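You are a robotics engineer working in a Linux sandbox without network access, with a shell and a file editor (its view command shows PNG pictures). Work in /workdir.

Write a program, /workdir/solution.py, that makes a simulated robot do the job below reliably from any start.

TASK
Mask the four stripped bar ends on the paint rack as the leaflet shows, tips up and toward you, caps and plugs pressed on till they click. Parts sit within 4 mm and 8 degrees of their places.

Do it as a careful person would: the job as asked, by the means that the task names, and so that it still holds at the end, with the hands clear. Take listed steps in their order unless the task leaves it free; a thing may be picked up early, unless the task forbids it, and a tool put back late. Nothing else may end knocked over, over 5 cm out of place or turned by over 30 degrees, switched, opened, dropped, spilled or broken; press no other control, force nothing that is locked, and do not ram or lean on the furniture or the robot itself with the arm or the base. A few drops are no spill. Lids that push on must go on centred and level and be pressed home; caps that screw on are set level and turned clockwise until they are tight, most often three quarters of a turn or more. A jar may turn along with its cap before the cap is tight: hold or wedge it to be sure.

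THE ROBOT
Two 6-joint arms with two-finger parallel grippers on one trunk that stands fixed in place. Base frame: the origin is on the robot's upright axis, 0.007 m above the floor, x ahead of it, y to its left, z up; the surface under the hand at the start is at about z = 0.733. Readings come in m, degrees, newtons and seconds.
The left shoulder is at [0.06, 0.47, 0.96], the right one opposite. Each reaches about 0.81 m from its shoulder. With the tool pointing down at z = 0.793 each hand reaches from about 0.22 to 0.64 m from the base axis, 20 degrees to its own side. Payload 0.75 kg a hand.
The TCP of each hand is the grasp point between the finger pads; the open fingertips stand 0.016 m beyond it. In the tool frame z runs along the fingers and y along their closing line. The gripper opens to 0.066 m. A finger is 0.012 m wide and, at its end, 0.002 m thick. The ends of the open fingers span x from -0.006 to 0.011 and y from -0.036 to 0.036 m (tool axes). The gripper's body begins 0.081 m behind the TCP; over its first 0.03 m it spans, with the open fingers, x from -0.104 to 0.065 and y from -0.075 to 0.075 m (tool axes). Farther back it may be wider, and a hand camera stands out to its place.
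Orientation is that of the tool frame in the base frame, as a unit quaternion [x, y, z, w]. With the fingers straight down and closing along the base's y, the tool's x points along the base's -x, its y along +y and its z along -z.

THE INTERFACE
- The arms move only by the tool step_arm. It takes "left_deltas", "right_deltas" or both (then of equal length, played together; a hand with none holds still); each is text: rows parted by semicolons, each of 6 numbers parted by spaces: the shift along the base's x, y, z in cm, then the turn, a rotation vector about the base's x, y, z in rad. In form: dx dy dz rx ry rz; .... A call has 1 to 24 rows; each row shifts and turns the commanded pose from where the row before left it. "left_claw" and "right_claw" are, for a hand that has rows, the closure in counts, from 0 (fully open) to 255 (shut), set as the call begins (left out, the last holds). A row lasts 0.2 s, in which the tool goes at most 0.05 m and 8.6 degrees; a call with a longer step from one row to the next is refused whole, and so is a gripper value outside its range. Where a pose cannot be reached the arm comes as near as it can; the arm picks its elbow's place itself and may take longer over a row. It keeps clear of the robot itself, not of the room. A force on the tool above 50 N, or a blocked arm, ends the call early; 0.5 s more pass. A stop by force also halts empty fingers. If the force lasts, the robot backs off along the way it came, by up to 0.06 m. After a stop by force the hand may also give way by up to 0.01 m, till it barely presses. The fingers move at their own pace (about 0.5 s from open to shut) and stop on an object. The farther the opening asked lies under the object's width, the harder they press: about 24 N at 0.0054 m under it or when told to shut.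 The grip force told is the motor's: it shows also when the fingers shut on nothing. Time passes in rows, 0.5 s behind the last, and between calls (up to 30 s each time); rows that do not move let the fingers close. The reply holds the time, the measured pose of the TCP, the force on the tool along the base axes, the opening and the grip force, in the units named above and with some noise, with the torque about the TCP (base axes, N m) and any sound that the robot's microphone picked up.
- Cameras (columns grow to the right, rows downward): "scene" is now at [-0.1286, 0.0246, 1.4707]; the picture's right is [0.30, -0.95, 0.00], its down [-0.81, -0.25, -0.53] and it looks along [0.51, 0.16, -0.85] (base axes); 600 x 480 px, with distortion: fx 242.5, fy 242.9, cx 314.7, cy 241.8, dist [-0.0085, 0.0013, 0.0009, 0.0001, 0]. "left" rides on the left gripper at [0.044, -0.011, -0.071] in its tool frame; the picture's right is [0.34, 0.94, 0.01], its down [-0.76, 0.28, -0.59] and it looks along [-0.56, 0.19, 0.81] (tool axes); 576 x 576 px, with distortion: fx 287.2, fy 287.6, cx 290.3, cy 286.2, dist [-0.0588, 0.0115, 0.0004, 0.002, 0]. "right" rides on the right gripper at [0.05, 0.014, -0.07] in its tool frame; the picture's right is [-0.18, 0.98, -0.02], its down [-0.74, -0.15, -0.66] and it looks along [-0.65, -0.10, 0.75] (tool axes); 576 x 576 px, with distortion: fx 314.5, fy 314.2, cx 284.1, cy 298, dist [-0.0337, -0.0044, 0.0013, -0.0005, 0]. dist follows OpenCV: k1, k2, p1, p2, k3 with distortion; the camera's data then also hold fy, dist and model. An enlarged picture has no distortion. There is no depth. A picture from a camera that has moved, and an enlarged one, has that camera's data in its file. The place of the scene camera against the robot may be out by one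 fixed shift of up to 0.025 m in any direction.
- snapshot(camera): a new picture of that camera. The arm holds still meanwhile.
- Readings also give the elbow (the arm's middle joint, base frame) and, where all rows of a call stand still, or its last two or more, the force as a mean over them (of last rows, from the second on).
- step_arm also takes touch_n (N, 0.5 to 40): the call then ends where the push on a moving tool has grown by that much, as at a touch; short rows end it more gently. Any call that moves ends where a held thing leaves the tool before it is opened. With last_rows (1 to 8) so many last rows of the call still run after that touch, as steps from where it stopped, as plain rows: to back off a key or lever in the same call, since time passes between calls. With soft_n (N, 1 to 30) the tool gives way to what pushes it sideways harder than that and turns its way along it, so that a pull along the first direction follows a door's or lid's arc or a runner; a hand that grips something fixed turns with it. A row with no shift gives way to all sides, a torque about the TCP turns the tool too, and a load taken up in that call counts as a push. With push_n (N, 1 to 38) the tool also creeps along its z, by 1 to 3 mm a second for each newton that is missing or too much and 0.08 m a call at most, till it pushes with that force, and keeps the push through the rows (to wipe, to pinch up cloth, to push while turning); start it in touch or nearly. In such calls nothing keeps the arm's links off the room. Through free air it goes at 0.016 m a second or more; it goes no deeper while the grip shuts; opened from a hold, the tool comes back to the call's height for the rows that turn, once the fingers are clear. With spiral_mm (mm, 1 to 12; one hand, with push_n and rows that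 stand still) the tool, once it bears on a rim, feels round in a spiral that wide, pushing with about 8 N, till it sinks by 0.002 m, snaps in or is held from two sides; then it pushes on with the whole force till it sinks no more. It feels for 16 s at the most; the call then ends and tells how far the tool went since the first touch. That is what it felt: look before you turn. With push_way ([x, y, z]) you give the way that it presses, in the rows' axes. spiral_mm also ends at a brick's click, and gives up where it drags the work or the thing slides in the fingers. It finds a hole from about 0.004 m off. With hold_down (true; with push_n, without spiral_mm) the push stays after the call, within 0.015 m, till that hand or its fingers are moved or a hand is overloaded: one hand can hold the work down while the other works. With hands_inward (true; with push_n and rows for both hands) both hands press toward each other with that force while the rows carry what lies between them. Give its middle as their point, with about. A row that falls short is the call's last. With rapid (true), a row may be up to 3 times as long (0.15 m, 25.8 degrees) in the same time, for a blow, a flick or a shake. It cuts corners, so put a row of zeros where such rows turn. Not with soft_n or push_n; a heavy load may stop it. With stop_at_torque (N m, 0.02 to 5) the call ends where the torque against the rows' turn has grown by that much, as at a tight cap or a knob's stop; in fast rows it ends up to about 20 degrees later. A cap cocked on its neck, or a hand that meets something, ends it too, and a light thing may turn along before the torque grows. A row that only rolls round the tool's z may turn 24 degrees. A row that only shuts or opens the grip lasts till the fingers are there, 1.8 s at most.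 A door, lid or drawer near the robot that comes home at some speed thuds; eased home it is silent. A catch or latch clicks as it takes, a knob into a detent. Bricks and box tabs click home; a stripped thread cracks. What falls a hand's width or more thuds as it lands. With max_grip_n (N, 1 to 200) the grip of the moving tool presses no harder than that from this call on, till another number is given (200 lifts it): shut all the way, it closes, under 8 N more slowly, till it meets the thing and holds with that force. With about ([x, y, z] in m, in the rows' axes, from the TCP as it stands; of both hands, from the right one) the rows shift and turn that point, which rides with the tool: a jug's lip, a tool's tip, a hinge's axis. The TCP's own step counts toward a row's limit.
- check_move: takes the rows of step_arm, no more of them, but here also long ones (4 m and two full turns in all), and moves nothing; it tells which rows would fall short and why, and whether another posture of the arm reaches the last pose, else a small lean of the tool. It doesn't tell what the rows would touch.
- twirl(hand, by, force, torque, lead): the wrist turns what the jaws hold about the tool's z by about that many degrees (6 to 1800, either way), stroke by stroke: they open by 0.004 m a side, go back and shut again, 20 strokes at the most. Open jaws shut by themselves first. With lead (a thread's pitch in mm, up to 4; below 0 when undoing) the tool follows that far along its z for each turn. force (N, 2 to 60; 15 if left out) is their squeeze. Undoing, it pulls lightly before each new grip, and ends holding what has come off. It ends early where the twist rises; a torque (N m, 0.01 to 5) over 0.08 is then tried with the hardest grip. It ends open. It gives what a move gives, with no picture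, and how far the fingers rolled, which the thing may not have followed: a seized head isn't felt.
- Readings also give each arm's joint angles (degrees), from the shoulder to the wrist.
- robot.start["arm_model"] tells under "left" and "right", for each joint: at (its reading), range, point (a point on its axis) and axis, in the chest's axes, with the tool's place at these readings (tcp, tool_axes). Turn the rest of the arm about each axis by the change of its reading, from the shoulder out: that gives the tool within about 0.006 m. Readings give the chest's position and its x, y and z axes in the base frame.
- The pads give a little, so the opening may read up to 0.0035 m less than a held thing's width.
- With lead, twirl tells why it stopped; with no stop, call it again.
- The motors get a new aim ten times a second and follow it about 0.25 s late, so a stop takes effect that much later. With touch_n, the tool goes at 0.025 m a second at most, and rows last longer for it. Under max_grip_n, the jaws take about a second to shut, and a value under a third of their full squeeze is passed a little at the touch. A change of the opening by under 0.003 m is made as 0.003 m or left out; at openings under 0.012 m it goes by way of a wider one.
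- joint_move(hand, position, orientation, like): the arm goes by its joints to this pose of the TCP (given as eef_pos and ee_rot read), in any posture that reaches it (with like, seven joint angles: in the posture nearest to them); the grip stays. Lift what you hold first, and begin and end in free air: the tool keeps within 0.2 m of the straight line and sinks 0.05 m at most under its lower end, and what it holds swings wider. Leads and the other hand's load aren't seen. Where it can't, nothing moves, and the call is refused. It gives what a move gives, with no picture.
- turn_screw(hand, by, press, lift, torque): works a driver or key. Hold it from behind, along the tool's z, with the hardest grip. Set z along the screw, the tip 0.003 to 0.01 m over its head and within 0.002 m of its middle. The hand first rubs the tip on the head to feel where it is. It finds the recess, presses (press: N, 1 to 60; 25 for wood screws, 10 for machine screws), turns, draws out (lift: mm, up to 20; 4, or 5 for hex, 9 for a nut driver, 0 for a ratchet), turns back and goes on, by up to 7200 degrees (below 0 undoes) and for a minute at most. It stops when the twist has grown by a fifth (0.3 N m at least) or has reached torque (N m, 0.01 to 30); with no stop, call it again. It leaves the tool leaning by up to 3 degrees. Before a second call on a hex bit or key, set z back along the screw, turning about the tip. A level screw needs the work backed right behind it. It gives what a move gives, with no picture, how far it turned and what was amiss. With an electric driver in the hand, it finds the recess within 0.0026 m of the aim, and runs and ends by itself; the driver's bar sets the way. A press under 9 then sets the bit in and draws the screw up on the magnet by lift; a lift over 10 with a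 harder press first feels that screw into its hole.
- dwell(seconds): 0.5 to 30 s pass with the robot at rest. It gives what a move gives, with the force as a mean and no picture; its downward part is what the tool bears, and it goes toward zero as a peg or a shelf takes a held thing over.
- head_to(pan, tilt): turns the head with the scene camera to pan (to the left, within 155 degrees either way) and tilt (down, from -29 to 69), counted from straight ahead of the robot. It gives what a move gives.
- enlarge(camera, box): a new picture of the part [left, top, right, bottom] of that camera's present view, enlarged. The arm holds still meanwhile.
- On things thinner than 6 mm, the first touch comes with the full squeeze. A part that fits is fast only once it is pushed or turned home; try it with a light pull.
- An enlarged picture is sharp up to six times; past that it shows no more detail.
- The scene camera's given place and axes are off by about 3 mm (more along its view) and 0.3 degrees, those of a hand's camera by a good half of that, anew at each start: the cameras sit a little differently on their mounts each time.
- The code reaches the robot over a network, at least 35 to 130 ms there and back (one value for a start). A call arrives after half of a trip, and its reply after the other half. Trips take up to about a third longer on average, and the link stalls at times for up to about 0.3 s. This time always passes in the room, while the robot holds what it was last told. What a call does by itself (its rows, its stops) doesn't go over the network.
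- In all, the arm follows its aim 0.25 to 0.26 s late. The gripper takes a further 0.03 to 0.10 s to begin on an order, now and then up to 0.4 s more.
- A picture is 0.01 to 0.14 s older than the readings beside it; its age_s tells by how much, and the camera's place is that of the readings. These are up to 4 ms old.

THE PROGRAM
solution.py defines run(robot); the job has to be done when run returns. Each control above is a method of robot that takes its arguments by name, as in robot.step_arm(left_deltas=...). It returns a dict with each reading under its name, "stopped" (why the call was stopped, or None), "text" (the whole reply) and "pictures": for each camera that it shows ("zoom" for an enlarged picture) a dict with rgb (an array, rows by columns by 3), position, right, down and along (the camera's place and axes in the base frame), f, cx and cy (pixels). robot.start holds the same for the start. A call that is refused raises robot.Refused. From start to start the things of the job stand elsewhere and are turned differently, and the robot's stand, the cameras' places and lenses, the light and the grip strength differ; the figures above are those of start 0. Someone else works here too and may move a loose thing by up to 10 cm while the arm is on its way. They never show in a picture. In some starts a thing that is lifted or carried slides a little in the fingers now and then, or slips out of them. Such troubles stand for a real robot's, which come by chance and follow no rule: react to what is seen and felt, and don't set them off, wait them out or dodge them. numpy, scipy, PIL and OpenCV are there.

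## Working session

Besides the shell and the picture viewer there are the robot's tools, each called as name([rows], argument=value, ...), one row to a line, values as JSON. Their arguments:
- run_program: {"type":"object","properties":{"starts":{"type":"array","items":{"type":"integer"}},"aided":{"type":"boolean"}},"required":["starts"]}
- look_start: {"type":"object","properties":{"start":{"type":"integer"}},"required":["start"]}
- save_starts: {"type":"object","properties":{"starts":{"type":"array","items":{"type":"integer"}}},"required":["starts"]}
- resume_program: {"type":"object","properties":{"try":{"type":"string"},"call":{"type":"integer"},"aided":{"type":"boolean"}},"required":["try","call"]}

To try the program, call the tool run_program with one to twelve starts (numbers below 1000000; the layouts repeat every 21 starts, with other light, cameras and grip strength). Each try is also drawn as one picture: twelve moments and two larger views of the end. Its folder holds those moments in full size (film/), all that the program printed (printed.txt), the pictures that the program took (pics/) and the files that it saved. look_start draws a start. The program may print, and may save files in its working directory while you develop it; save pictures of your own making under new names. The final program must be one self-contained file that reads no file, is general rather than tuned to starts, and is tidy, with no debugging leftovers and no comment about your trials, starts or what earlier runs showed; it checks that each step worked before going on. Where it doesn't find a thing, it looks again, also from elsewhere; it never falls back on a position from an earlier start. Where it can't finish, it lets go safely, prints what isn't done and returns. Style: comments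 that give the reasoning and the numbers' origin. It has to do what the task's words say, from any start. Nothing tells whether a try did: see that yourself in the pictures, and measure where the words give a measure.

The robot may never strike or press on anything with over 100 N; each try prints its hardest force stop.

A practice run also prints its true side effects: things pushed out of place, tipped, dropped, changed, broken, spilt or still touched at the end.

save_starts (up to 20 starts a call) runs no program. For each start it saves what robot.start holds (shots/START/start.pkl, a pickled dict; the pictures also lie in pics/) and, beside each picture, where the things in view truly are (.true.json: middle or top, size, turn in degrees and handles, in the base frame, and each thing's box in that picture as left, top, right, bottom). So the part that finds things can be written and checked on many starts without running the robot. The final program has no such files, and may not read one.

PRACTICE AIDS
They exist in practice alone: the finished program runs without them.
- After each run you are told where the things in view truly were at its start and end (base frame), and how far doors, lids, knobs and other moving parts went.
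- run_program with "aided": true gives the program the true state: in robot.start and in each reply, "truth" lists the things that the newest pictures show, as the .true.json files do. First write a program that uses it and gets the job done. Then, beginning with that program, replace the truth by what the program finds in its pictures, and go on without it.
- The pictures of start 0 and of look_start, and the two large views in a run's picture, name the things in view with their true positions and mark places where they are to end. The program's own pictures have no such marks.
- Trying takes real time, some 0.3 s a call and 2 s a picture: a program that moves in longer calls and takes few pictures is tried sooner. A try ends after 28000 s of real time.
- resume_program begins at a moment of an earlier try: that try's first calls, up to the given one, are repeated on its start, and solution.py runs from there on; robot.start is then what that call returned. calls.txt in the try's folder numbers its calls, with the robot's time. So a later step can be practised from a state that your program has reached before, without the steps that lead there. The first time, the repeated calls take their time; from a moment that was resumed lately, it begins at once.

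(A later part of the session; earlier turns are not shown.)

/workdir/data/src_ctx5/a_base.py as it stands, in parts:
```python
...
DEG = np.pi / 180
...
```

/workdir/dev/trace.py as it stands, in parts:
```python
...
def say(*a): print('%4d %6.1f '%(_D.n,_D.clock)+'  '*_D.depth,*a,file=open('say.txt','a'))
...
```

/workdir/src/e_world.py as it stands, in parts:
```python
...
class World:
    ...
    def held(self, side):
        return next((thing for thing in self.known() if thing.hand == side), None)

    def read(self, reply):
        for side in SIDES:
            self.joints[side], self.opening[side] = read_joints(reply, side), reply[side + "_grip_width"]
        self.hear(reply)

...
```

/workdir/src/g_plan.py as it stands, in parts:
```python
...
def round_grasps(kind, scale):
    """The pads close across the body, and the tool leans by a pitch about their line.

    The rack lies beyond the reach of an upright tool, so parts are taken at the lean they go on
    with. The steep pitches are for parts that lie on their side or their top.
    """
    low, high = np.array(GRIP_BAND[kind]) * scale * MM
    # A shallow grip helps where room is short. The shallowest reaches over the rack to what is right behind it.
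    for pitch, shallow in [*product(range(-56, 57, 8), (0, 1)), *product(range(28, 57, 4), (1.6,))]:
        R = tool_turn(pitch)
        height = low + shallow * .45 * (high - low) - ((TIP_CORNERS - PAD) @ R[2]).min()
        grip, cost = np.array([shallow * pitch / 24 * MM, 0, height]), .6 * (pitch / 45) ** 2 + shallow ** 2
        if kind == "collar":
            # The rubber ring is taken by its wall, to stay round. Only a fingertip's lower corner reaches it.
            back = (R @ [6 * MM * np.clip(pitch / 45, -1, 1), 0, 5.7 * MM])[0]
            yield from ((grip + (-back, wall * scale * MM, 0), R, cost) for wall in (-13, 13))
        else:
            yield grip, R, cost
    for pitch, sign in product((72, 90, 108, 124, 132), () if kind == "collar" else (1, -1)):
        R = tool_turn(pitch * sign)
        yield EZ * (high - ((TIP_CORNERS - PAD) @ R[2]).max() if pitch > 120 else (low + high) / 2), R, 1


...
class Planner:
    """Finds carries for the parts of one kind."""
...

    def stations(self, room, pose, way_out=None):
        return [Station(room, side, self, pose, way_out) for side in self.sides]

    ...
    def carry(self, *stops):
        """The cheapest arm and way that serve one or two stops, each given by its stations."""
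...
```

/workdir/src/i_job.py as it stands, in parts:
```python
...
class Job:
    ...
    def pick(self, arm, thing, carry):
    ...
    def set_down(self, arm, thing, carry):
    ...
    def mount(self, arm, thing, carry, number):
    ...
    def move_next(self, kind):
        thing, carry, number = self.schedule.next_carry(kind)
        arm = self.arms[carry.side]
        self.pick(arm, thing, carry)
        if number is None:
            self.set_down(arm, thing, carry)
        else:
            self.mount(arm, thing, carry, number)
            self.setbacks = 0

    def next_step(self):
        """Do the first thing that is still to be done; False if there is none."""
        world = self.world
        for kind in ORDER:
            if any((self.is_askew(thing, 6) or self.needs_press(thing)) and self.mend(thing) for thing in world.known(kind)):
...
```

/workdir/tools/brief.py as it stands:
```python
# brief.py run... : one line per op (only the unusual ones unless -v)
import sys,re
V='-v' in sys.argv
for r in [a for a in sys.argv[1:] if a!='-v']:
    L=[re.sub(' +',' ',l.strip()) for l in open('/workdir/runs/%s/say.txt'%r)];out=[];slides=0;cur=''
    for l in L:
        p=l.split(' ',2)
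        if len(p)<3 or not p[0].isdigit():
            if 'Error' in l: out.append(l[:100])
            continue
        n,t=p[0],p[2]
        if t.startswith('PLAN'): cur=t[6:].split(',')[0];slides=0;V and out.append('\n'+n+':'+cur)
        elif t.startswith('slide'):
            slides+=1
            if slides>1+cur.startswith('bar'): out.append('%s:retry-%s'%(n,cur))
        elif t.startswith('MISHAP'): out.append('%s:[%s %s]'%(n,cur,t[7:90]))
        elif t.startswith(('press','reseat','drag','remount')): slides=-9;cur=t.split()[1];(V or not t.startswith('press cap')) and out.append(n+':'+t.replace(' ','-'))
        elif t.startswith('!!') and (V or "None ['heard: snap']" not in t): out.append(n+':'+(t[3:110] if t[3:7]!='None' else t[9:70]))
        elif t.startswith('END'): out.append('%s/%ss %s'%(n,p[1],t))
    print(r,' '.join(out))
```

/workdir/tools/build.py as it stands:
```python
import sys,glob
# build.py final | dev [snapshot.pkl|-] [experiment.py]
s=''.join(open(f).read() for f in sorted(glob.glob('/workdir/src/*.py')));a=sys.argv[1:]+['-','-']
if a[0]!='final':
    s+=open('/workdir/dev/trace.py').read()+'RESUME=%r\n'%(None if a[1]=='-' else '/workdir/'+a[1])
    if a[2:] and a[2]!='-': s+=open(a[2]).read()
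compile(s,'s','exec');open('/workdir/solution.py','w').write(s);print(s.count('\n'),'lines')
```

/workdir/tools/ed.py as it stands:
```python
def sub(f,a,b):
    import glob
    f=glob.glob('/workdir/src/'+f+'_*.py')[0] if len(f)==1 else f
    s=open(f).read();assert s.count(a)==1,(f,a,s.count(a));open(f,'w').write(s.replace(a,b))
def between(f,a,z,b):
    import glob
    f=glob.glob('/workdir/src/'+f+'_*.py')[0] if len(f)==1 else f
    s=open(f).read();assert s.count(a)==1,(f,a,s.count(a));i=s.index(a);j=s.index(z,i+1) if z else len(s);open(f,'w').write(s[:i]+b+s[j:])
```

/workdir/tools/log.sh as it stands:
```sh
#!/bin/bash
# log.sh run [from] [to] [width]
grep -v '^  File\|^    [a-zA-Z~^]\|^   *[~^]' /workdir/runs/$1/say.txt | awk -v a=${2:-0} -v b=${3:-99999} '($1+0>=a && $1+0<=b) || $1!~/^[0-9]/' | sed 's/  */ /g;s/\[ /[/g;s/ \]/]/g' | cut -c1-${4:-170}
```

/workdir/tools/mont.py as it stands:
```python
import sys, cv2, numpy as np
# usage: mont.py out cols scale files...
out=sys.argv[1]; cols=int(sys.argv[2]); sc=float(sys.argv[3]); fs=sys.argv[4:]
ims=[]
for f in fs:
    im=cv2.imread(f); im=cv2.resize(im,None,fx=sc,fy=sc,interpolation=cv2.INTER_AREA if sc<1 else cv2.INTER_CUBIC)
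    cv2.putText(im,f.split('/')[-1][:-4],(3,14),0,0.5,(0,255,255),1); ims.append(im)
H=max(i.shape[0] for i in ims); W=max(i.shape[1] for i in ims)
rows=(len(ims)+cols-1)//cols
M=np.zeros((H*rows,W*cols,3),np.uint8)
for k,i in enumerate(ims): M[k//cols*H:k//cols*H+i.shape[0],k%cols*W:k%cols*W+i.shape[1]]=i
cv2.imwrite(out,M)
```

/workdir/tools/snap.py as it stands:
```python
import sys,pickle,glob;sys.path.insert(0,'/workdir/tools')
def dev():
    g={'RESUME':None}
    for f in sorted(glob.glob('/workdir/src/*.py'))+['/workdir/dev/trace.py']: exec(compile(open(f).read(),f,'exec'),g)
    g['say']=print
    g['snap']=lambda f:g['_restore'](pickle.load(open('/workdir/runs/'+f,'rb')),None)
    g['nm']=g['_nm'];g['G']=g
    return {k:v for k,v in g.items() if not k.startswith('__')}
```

```bash
cd /workdir && bash tools/log.sh mock9 465 469 220; bash tools/log.sh mock9 708 743 150; python tools/mont.py tmp/m.jpg 3 .7 runs/mock9/o0468.jpg runs/mock9/o0533.jpg runs/mock9/o0597.jpg
```

```text
 465 660.3 line [0.4986 0.2086 0.8196] [-0. 0.1 0.1] [-0. 0. 0.] F [0 0 0] w 20.8/10.0
 466 660.3 see left plug0:75/0 plug2:86/1 holder3:67/0 wob [-0.1 0. 0.1] [0. -0. -0.]
 466 660.3 sight plug3 q 0.76 #7/45 [-0.1 -0.1 0.] [-0.3 0.2 0.]
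 466 660.3 held plug3 [0.7 -0.1 29.9] [0.2 0.2 0.] w 20.8
 466 660.3 mount left plug3 carry(left 1.2 pitch -8 from [0.495 0.211 0.745] to [0.459 -0.06 0.824]) 0
 467 664.6 travel left [0.418 -0.052 0.866] [0.1 0.1 -0.1] [-0. -0. 0.] q [-65. 48. 61. 44. 52. -77.] cpu 0.1
 468 664.6 see left rack2:99/0 spindle2:90/0 bar3:70/2 cap3:87/0 wob [0.2 -0.1 0.1] [0. 0.1 0.]
 468 664.6 sight plug3 q 0.76 #6/45 [0. 0. -0.] [0. 0. -0.1]
 468 664.6 held plug3 [0.7 -0. 29.9] [0.2 0.2 0.] w 20.8
 468 664.6 sight bar2 None None
 468 664.6 MISHAP a bar end's mouth doesn't show where it was
 468 664.6 free_hands
 468 664.6 put_away left plug3
 468 664.6 set_down left plug3 carry(left 1.1 pitch -8 from [0.35 0.08 0.74] to [0.35 0.08 0.74])
 469 668.9 travel left [0.352 0.076 0.79] [0.1 0. 0.] [-0. -0.1 0.] q [-54. 45. 74. 1. 69. 6.] cpu 0.1
 710 998.1 sight bar2 q 0.75 #13/26 [-0.7 0.1 -1.2] [1. -0.2 0.1]
 710 998.1 sight bar3 q 0.78 #14/26 [-2.3 -0.1 -0.9] [0.6 0.8 0.]
 710 998.1 sight bar0 q 0.70 #12/26 [-0.7 -0.3 -0.7] [0.4 0.7 0.1]
 710 998.1 sight bar1 q 0.66 #12/26 [-0.8 0.8 -0.6] [-1.3 -0.4 -0.6]
 710 998.1 see scene cap3:74/0 holder3:96/0 cap1:76/1 plug3:58/0 plug1:63/1 cap0:75/0 plug2:62/0 plug0:59/0 cap2:76/0 bar2:74/1 bar3:74/1 bar0:73/0 ra
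 710 998.1 search_by_hand ..
 710 998.1 reseat bar3
 711 1003.2 travel right [0.522 -0.03 0.863] [0.1 -0.1 -0.1] [-0.1 0. 0.] q [45. 50. 52. -5. 56. 56.] cpu 0.0
 712 1003.2 see right cap0:93/1 bar3:82/0 bar2:97/4 bar0:87/8 spindle0:98/0 collar1:96/0 cap1:91/1 collar3:92/1 wob [0. -0. 0.1] [0. -0. 0.1] | spindl
 713 1005.7 line [0.523 -0.0179 0.8207] [-0.1 0. 0.] [-0. -0. 0.] F [0 0 0] w 31.6/0.0
 714 1006.8 settle 1 [-0.1 -0. 0.1] [0.1 -0.1 0.] q [46. 55. 50. -6. 52. 58.]
 715 1007.7 grip 18.6 F [0 0 0] w 20.7/10.0
 716 1009.2 line [0.5232 -0.0159 0.8197] [-0.1 -0. -0.1] [-0. 0. -0.] F [0 0 0] w 20.7/10.0
 717 1010.7 line [0.5232 -0.0159 0.8197] [-0.1 -0. -0.1] [-0.1 -0. -0.] F [0 0 0] w 20.7/10.0
 718 1011.6 grip 31.6 F [0 0 0] w 31.6/0.0
 719 1013.9 line [0.5216 -0.0279 0.863] [-0.1 -0. 0.1] [0. 0. -0.] F [0 0 0] w 31.6/0.0
 720 1013.9 see right cap0:91/0 bar2:97/4 bar0:75/3 cap1:92/0 rack2:99/1 spindle0:97/0 collar2:97/1 collar1:97/0 spindle1:94/0 wob [-0. -0. 0.2] [0. 0
 720 1013.9 sight bar3 q 0.87 #36/90 [1.5 -0.2 -1.3] [-0.5 -1.1 0.7]
 720 1013.9 inspect bar3 proud -0.4 home True owed 0 skew [0.6]
 720 1013.9 take_stock
 720 1013.9 overview
 721 1019.0 travel right [0.3 -0.45 1.05] [0. -0.1 -0.1] [0. -0. -0.] q [5. -22. 114. 0. 88. 5.] cpu 0.0
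 727 1019.0 sight bar2 q 0.76 #12/26 [-1.6 0. -1.5] [-0.1 0. -0.2]
 727 1019.0 sight bar3 q 0.66 #12/26 [-2.8 -0.1 0.] [0.4 0.8 0.2]
 727 1019.0 sight bar0 q 0.73 #12/26 [-0.5 -0.4 -0.4] [-0.7 0.3 0.1]
 727 1019.0 sight bar1 q 0.69 #13/26 [-1.1 0.1 0.] [-0.1 2.1 -0.9]
 727 1019.0 see scene holder3:96/0 cap1:76/0 cap2:75/0 cap3:73/0 cap0:75/0 plug2:62/0 plug3:56/2 plug1:64/0 bar2:75/1 bar1:72/1 bar0:71/0 plug0:56/0 r
 727 1019.0 search_by_hand ..
 727 1019.0 reseat bar2
 728 1023.9 travel right [0.513 -0.078 0.863] [0. 0.1 -0.1] [0. 0. -0.] q [44. 45. 60. -11. 59. 61.] cpu 0.0
 729 1023.9 see right bar2:83/0 cap3:88/1 bar3:85/5 spindle2:98/0 collar3:95/1 collar0:88/2 wob [0.3 -0. 0.2] [0. 0. -0.]
 730 1026.4 line [0.5136 -0.0726 0.8192] [0. 0. 0.] [-0. -0. 0.] F [0 0 0] w 31.6/0.0
 730 1026.4 settle 0 [-0. -0.1 1.] [-0. -0. 0.] q [45. 49. 61. -12. 54. 62.]
 731 1027.3 grip 18.6 F [0 0 0] w 20.7/10.0
 732 1028.8 line [0.5134 -0.0739 0.8182] [-0. 0.1 0.1] [0. -0. -0.] F [0 0 0] w 20.7/10.0
 733 1030.3 line [0.5134 -0.0739 0.8182] [-0. 0.1 0.1] [0. -0. -0.] F [0 0 0] w 20.7/10.0
 734 1031.2 grip 31.6 F [0 0 0] w 31.6/0.0
 735 1033.5 line [0.5122 -0.0795 0.8629] [-0.1 0. 0.1] [-0.1 -0. -0.] F [0 0 0] w 31.6/0.0
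 736 1033.5 see right cap3:88/0 bar3:75/27 spindle2:98/1 rack2:97/0 collar3:94/0 collar0:87/0 cap0:96/1 wob [0.1 0. 0.2] [0. 0.1 0.]
 736 1033.5 sight bar2 q 0.84 #36/90 [1.3 -0.1 -1.5] [-0.3 -1.2 -0.4]
 736 1033.5 inspect bar2 proud -0.0 home True owed 0 skew [-0.1]
 736 1033.5 take_stock
 736 1033.5 overview
 737 1038.4 travel right [0.3 -0.45 1.05] [0.1 0.1 0.2] [0. -0.1 0.] q [5. -22. 114. -0. 88. 5.] cpu 0.0
 743 1038.4 sight bar2 q 0.65 #13/26 [-2.4 0.3 -0.1] [0.9 0.5 -0.1]
 743 1038.4 sight bar3 q 0.81 #12/26 [-1.9 -0.1 -0.2] [0.3 1. -0.1]
 743 1038.4 sight bar0 q 0.72 #12/26 [-0.7 -0.4 -0.6] [-0.1 0.1 0.2]
 743 1038.4 sight bar1 q 0.71 #13/26 [-0.8 -0. -0.4] [-0.1 0.3 -0.2]
 743 1038.4 see scene plug2:62/0 holder3:96/0 cap1:77/0 cap2:76/0 plug1:64/0 cap3:74/0 cap0:75/0 plug0:56/0 bar3:78/2 rack2:96/0 bar1:70/0 bar0:71/0 p
 743 1038.4 search_by_hand ..
 743 1038.4 free_hands
 743 1038.4 END cpu 91 real 91
```

View /workdir/tmp/m.jpg

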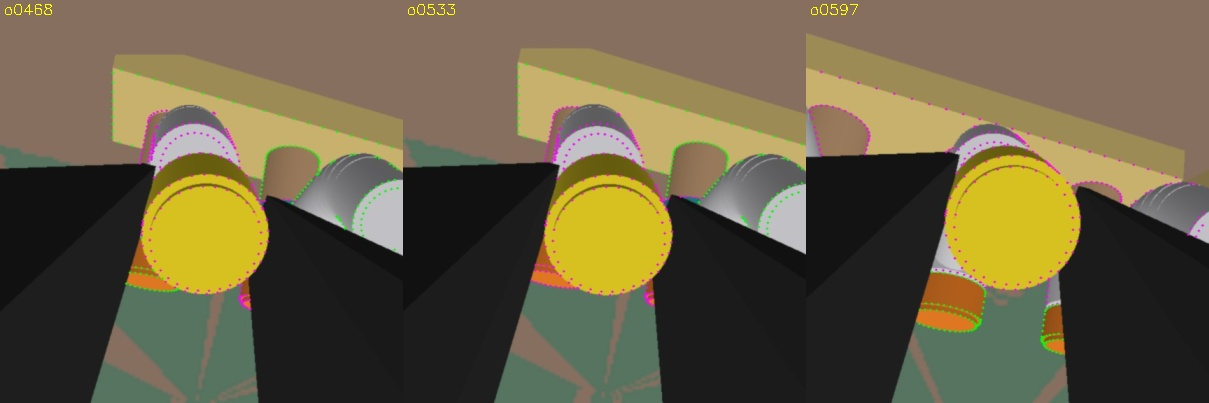

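```bash
cd /workdir && sed -n '/^class Picture/,$p' src/d_picture.py
```

```text
class Picture:
    """An undistorted picture. Poses in here are a shape's pose in the camera's frame,
    with lengths divided by the things' common scale, which one picture cannot tell."""

    def __init__(self, camera, data):
        self.camera = camera
        self.rgb = np.ascontiguousarray(data["rgb"], np.uint8)
        self.smooth = cv2.GaussianBlur(self.rgb, (0, 0), .8)
        self.f = data["f"]
        self.centre = np.array([data["cx"], data["cy"]]) - .5  # counted from the first pixel's middle
        self.size = np.array(self.rgb.shape[1::-1])
        self.told = told_pose(data)
        self.covers = []  # what may hide things: owner, corners in the picture, test of points

    def project(self, points):
        return self.f * points[..., :2] / np.maximum(points[..., 2:], 1e-3) + self.centre

    def inside(self, pixels, border=4):
        return ((pixels > border) & (pixels < self.size - 1 - border)).all(-1)

    def shows(self, points, owner=None):
        """Which points (camera's frame) are in the picture and hidden by no other thing."""
        pixels = self.project(points)
        shown = self.inside(pixels) & (points[:, 2] > .01)
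        for other, low, high, hides in self.covers:
            near = shown & ((pixels > low) & (pixels < high)).all(1)
            if other is not owner and near.any():
                shown[near] = ~hides(points[near])
        return shown

    def outline(self, shape, pose, owner=None):
        """Visible edge points (shape's frame), their pixels and their normals in the picture."""
        points, tangents = shape.outline(inverse(pose)[:3, 3])
        placed = apply(pose, points)
        shown = self.shows(placed, owner)
        pixels = self.project(placed[shown])
        run = unit(self.project(placed[shown] + 1e-4 * tangents[shown] @ pose[:3, :3].T) - pixels)
        return points[shown], pixels, run[:, ::-1] * [1, -1]

    def shift_scores(self, pixels, normals, reach, pixels_per_mm):
        """How well an outline agrees with the picture's edges for each shift up to `reach` pixels.

        Works at 2 pixels a mm at most, where the models' small errors don't matter.
        Returns the scores and the size of their cells in pixels.
        """
        step = max(1.0, pixels_per_mm / 2)
        cells = int(reach / step) + 1
        origin = pixels.min(0) - (cells + 4) * step
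        at = np.round((pixels - origin) / step).astype(int)
        source = self.rgb if step < 2 else cv2.blur(self.rgb, (int(step) | 1,) * 2)
        patch = cv2.warpAffine(source, np.c_[np.eye(2) * step, origin], tuple(map(int, at.max(0) + cells + 5)),
                               flags=cv2.INTER_LINEAR | cv2.WARP_INVERSE_MAP, borderMode=cv2.BORDER_REPLICATE)
        cos, sin = edge_field(patch)
        scores = np.zeros((2 * cells + 1,) * 2, np.float32)
        for (u, v), (nx, ny) in zip(at.tolist(), normals.tolist()):
            window = slice(v - cells, v + cells + 1), slice(u - cells, u + cells + 1)
            scores += (nx * nx - ny * ny) * cos[window] + 2 * nx * ny * sin[window]
        return scores / len(at), step

    def nearest_edges(self, pixels, normals, reach, width):
        """Offset along each normal to the likeliest edge within reach, and that edge's clearness (0..1)."""
        offsets = np.arange(-int(reach) - 2, int(reach) + 3.0)
        along = np.linspace(-width, width, 5)[:, None] * (normals[:, None, None, ::-1] * [1, -1])
        strip = sample(self.smooth, pixels[:, None, None] + offsets[:, None, None] * normals[:, None, None] + along)
        profile = strip.mean(2)
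        slope = np.linalg.norm(profile[:, 2:] - profile[:, :-2], axis=2) / 2
        before, here, after = slope[:, :-2], slope[:, 1:-1], slope[:, 2:]
        offsets = offsets[2:-2]
        merit = ((here >= before) & (here > after)) * np.sqrt(here) * np.exp(-(offsets / reach) ** 2)
        pick = np.arange(len(pixels)), merit.argmax(1)
        before, here, after = before[pick], here[pick], after[pick]
        fraction = np.clip((after - before) / np.maximum(4 * here - 2 * before - 2 * after, 1e-6), -.5, .5)
        return offsets[pick[1]] + fraction, (merit[pick] > 0) * here ** 2 / (here ** 2 + 2.5 ** 2)

    def fit(self, shape, pose, freedom, owner=None):
        """Pull a nearly right pose onto the picture's edges; freedom is the covariance of its twist."""
        total = np.zeros(6)
        for slack in (2.2, 1.6, 1.2, 1.0, 1.0):
            points, pixels, normals = self.outline(shape, pose, owner)
            if len(points) < 12:
                return None
            placed = apply(pose, points)
            per_mm = self.f * MM / placed[:, 2].mean()
            # Edges scatter by about 0.4 pixels, and the models are good to about 0.1 mm.
            sigma = np.hypot(.4, .1 * per_mm)
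            offset, clear = self.nearest_edges(pixels, normals, 3.5 * sigma * slack, max(1.0, per_mm))
            pull = np.c_[normals * self.f, -(normals * (pixels - self.centre)).sum(1)] / placed[:, 2:]
            A = np.c_[pull, np.cross(placed - pose[:3, 3], pull)] / sigma
            offset /= sigma
            step = np.zeros(6)
            for soft in (3.0, 2.0, 1.5):
                weight = clear / (1 + ((offset - A @ step) / (soft * slack)) ** 2) ** 2
                information = A.T @ (A * weight[:, None])
                step = np.linalg.solve(np.eye(6) + freedom @ information, freedom @ A.T @ (weight * offset) - total)
            total += step
            pose = nudged(pose, step)
        left = offset - A @ step
        quality = np.mean(clear * np.exp(-(left / 1.5) ** 2 / 2))
        return Sighting(pose, information, A.T @ (weight * left), quality, len(points), placed.mean(0))

    def best_fit(self, shape, poses, reach, freedom, owner=None, tries=3):
        """The best fit from several rough poses, each of which may be off by `reach` across the view."""
        starts, best = [], None
        for choice, pose in enumerate(poses):
            points, pixels, normals = self.outline(shape, pose, owner)
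            if len(points) >= 20:
                depth = apply(pose, points)[:, 2].mean()
                scores, step = self.shift_scores(pixels, normals, reach * self.f / depth, MM * self.f / depth)
                _, score, _, cell = cv2.minMaxLoc(scores)
                shift = (np.array(cell) - len(scores) // 2) * step * depth / self.f
                starts.append((score * len(points) ** .25, choice, shifted(pose, np.r_[shift, 0])))
        for _, choice, pose in sorted(starts, reverse=True)[:tries]:
            sighting = self.fit(shape, pose, freedom, owner)
            if sighting and not (best and best.merit >= sighting.merit):
                best, sighting.choice = sighting, choice
        return best


class Sighting:
    """A shape's fitted pose in one picture, with how firmly the picture holds each direction."""

    def __init__(self, pose, information, pull, quality, count, middle):
        self.pose = pose
        self.choice = 0                      # which of the rough poses it was fitted from
        self.quality = quality               # the share of its outline that lies on edges
        self.merit = quality * count ** .25  # the same, with a longer outline counting for more
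        # Shading and blur shift all edges of an outline together, which no number of points
        # averages out: about 0.1 mm across the view, 0.7 % in distance and 0.5 degrees.
        bias = spread(.1, .5)
        bias[:3, :3] += np.outer(middle, middle) * .007 ** 2 + np.eye(3) * (middle @ middle) * 2e-4 ** 2
        carry = lever(pose[:3, 3] - middle)
        damping = np.linalg.inv(np.eye(6) + information @ carry @ bias @ carry.T)
        information = damping @ information
        self.root = np.linalg.cholesky((information + information.T) / 2 + np.eye(6)).T
        self.rest = np.linalg.solve(self.root.T, damping @ pull)

    def misfit(self, pose):
        """How far a pose is from what was seen, in standard deviations (6 numbers)."""
        return self.rest - self.root @ twist_between(self.pose, pose)
```

```bash
cd /workdir && cat > tmp/t3.py <<'E'
import re,glob
for r in sorted(glob.glob('runs/020_*')):
    L=[re.sub(' +',' ',l.strip()) for l in open(r+'/say.txt')];bars={};on=None
    for l in L:
        m=re.search(r'mount (\w+) (\w+) carry\(\w+ \S+ pitch (\S+).* (\d)$',l)
        if m:
            if on: print(*on)
            on=None
            if m[2].startswith('bar'): bars[m[4]]=m[2]
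            if m[2].startswith('plug'): on=[r[-7:],l.split()[0],m[1],'pitch',m[3]];b=bars[m[4]]
        elif on and ' see ' in l:
            q=re.search(b+r':(\d+)',l);on.append(q[1] if q else '--')
        elif on and 'slide' in l: on.append('S')
        elif on and 'heard' in l: on.append(re.search(r'heard: (\w+)',l)[1])
        elif on and ('PLAN' in l or 'take_stock' in l or 'press' in l): print(*on);on=None
    if on: print(*on)
E
python tmp/t3.py | sort -k5,5n
```

```text
_start7 645 left pitch -8 -- -- S pop snap snap --
_start7 599 left pitch 0 -- --
_start5 557 right pitch 8 -- -- S pop snap snap --
_start7 673 left pitch 16 -- -- S pop snap snap --
_start7 703 left pitch 24 -- -- S pop snap snap --
_start7 741 right pitch 40 -- -- pop S snap snap --
```

```bash
cd /workdir && bash tools/log.sh 020_start7 599 606 160 | grep -v 'line\|settle'; bash tools/log.sh 020_start7 645 652 160| grep -v 'line\|settle'; ls runs/020_start7/o06[0-7]* | tr '\n' ' '
```

```text
 599 991.5 see left holder3:99/1 plug0:86/1 wob [-0.1 0.4 0.2] [0. 0. -0.]
 599 991.5 sight plug1 q 0.65 [0.7 0.1 -1.5] [-0.2 0.2 0.]
 599 991.5 held plug1 [3.2 -0. 29.7] [-0.1 0.2 0.] w 19.8
 599 991.5 mount left plug1 carry(left 1.2 pitch 0 from [0.542 0.218 0.738] to [0.492 0.02 0.82]) 2
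 601 999.2 travel left [0.445 0.024 0.855] [-0.5 1.7 -1.2] [-0.2 0.1 0.4] q [-62. 41. 83. 65. 45. 77.] cpu 0.1
 602 999.2 see left spindle2:52/1 bar0:86/1 MISS bar3 wob [0.6 0.2 0.1] [0.1 -0. -0.]
 602 999.2 sight plug1 q 0.76 [0.3 0.1 -0.7] [-0.3 0. -0.]
 602 999.2 held plug1 [3.1 -0. 30.2] [0.1 0.1 -0.] w 19.8
 602 999.2 sight bar1 None None
 602 999.2 MISHAP a bar end's mouth doesn't show where it was
 602 999.2 recover
 602 999.2 set_down left plug1 carry(left 1.1 pitch 0 from [0.38 0.15 0.733] to [0.38 0.15 0.733])
 604 1007.5 travel left [0.382 0.148 0.784] [0.9 -0.3 1.2] [0.3 0.3 -0.2] q [-45. 35. 93. 0. 52. 3.] cpu 0.0
 605 1007.5 see left wob [0. 0. 0.] [0. -0. -0.]
 605 1007.5 sight plug1 q 0.68 [0.3 0. -0.5] [-0.2 -0. -0.]
 605 1007.5 held plug1 [3. -0. 30.5] [0.2 0.1 -0.] w 19.8
 645 1077.8 see left holder3:99/0 plug3:97/2 wob [0.1 0.6 0.1] [0. 0. -0.1]
 645 1077.8 sight plug2 q 0.74 [0.5 0. -1.2] [-0.5 -0.1 -0.]
 645 1077.8 held plug2 [-0.8 -0. 30.6] [0.4 -0.1 0.1] w 19.8
 645 1077.8 mount left plug2 carry(left 1.3 pitch -8 from [0.497 0.221 0.738] to [0.49 -0.043 0.818]) 1
 647 1085.6 travel left [0.442 -0.041 0.852] [-2. 1.5 -4.9] [0.2 0.4 0.4] q [-68. 54. 63. 70. 56. 76.] cpu 0.1
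 648 1085.6 see left bar2:86/0 spindle0:97/1 bar1:87/2 wob [0.4 0.6 0.1] [0.1 -0.1 0.]
 648 1085.6 sight plug2 q 0.91 [-0.2 0.2 0.3] [0.6 0.2 0.]
 648 1085.6 held plug2 [-0.6 0. 30.6] [0.1 0.1 0.] w 20.0
 648 1085.6 sight bar3 q 0.67 [0.4 -2.2 1.9] [3.4 1. 2.]
 650 1087.8 see left collar1:81/9 bar2:88/1 spindle0:96/0 wob [0.5 0.4 -0.1] [0.1 -0.1 0.]
 650 1087.8 sight plug2 q 0.91 [-0.2 0.1 0.4] [0.3 0. 0.]
 650 1087.8 held plug2 [-0.5 0.1 30.4] [-0.1 0.1 -0.] w 20.5
 650 1087.8 sight bar3 q 0.77 [-1.7 0.8 1.7] [-1.3 1.4 -0.7]
runs/020_start7/o0602.jpg runs/020_start7/o0605.jpg runs/020_start7/o0616.jpg runs/020_start7/o0618.jpg runs/020_start7/o0626.jpg runs/020_start7/o0629.jpg runs/020_start7/o0639.jpg runs/020_start7/o0641.jpg runs/020_start7/o0645.jpg runs/020_start7/o0648.jpg runs/020_start7/o0650.jpg runs/020_start7/o0664.jpg runs/020_start7/o0667.jpg runs/020_start7/o0673.jpg runs/020_start7/o0676.jpg runs/020_start7/o0678.jpg 
```

```bash
cd /workdir && ls runs/020_start7/o07[0-4]* | tr '\n' ' '; python tools/mont.py tmp/m.jpg 4 .55 runs/020_start7/o0648.jpg runs/020_start7/o0650.jpg runs/020_start7/o0676.jpg runs/020_start7/o0678.jpg
```

```text
runs/020_start7/o0703.jpg runs/020_start7/o0706.jpg runs/020_start7/o0709.jpg runs/020_start7/o0726.jpg runs/020_start7/o0731.jpg runs/020_start7/o0741.jpg runs/020_start7/o0744.jpg runs/020_start7/o0746.jpg 
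```

View /workdir/tmp/m.jpg

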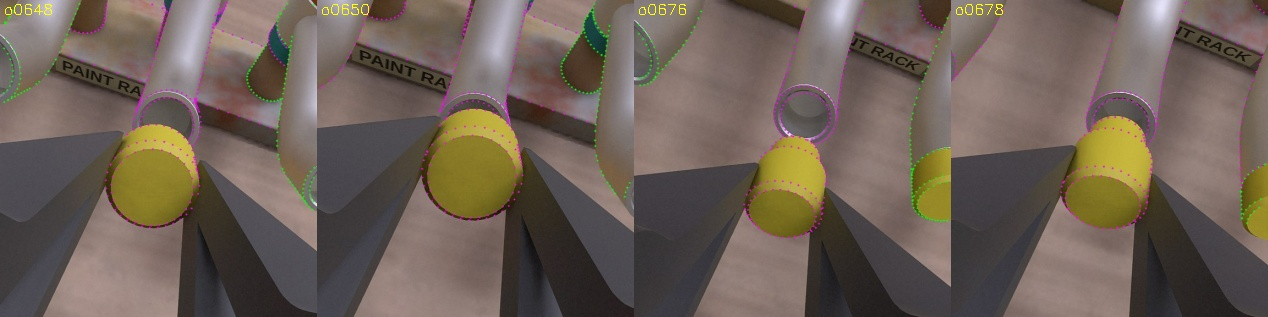

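```bash
cd /workdir && export OMP_NUM_THREADS=1 && cat > tmp/e1.py <<'E'
exec(open('tools/ed.py').read())
sub('g','''        if kind == "collar":
            # The rubber''','''        if kind == "plug":  # at a pitch of -24 the camera looks along the plug, which then hides the tube's mouth
            cost += (max(26 - abs(pitch + 24), 0) / 8) ** 2
        if kind == "collar":
            # The rubber''')
sub('g','''    def stations(self, room, pose, way_out=None):''','''    def shun(self, carry):
        """A carry has failed, so the ways within 10 degrees of its own become dearer."""
        like = np.sum(self.ways.held[:, :3, :3] * carry.held[:3, :3], (1, 2)) > 1 + 2 * np.cos(10 * DEG)
        self.costs[self.sides.index(carry.side)] += like

    def stations(self, room, pose, way_out=None):''')
sub('i','''        self.pick(arm, thing, carry)
        if number is None:
            self.set_down(arm, thing, carry)
        else:
            self.mount(arm, thing, carry, number)
            self.setbacks = 0
''','''        try:
            self.pick(arm, thing, carry)
            if number is None:
                self.set_down(arm, thing, carry)
            else:
                self.mount(arm, thing, carry, number)
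                self.setbacks = 0
        except Mishap:
            self.schedule.planners[thing.kind].shun(carry)
            raise
''')
E
python tmp/e1.py && (python tools/mock.py 9 & python tools/mock.py 10 3=drop90,0,40,.4,-.1 7=slip 11=drop90,0,100,.38,.0 15=drop180,0,0,.4,-.05 21=drop90,0,200,.4,0 ; wait); python tools/brief.py mock9 mock10
```

```text
All four bar ends are masked.
mock 9 calls 607 78s mounted 20 snapped 8 skew [0.1, 0.7, -0.7, 0.5] hits [('cap1', 360), ('cap2', 390), ('cap0', 419), ('cap3', 450), ('holder3', 464), ('holder3', 487), ('holder3', 511), ('holder3', 535), ('plug3', 566), ('spindle2', 566), ('collar0', 566)]
Setback: the left arm was the held thing left
Setback: the left arm was the held thing left
Setback: the bar doesn't show on its seat
Setback: the right arm was the held thing left
Setback: the bar doesn't show on its seat
Setback: the bar isn't where it was
Setback: there is no way to carry a bar to its place
Setback: there is no way to carry a bar to its place
Setback: there is no way to carry a bar to its place
Setback: there is no way to carry a bar to its place
Setback: there is no way to carry a bar to its place
Setback: there is no way to carry a bar to its place
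Setback: there is no way to carry a bar to its place
Not done: no bar on pin 1; no bar on pin 3; no cap on pin 1; no cap on pin 2; no cap on pin 3; no cap on pin 4; no plug on pin 1; no plug on pin 2; no plug on pin 3; no plug on pin 4
mock 10 calls 536 225s mounted 9 snapped 0 skew [-1.4, -0.0] hits [('rack2', 125), ('spindle0', 127), ('rack2', 155), ('bar1', 308), ('collar1', 346), ('collar1', 348), ('rack2', 425), ('spindle2', 487), ('spindle2', 490)]
mock9 562:reseat-bar2 571:reseat-bar2 588:reseat-bar3 607/846.4s END cpu 78 real 78
mock10 84:the held thing left [] 84:[spindle1 the left arm was the held thing left] 86:[spindle1 the spindle doesn't show in the hand] 127:TIGHT 0.2 clutter 0 157:TIGHT 0.2 clutter 0 290:the held thing left [] 290:[bar2 the left arm was the held thing left] 292:[bar2 the bar doesn't show in the hand] 342:reseat-bar1 352:reseat-bar1 368:[bar1 the bar doesn't show on its seat] 407:the held thing left [] 407:[bar0 the right arm was the held thing left] 409:[bar0 the bar doesn't show in the hand] 427:TIGHT 0.5 clutter 0 443:[bar0 the bar doesn't show on its seat] 493:[bar0 the bar isn't where it was] 500:[bar0 there is no way to carry a bar to its place] 506:[bar0 there is no way to carry a bar to its place] 512:[bar0 there is no way to carry a bar to its place] 518:[bar0 there is no way to carry a bar to its place] 524:[bar0 there is no way to carry a bar to its place] 530:[bar0 there is no way to carry a bar to its place] 536:[bar0 there is no way to carry a bar to its place] 536/739.8s END cpu 223 real 225
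```

```bash
cd /workdir && python tools/build.py dev
```

```text
2509 lines
```

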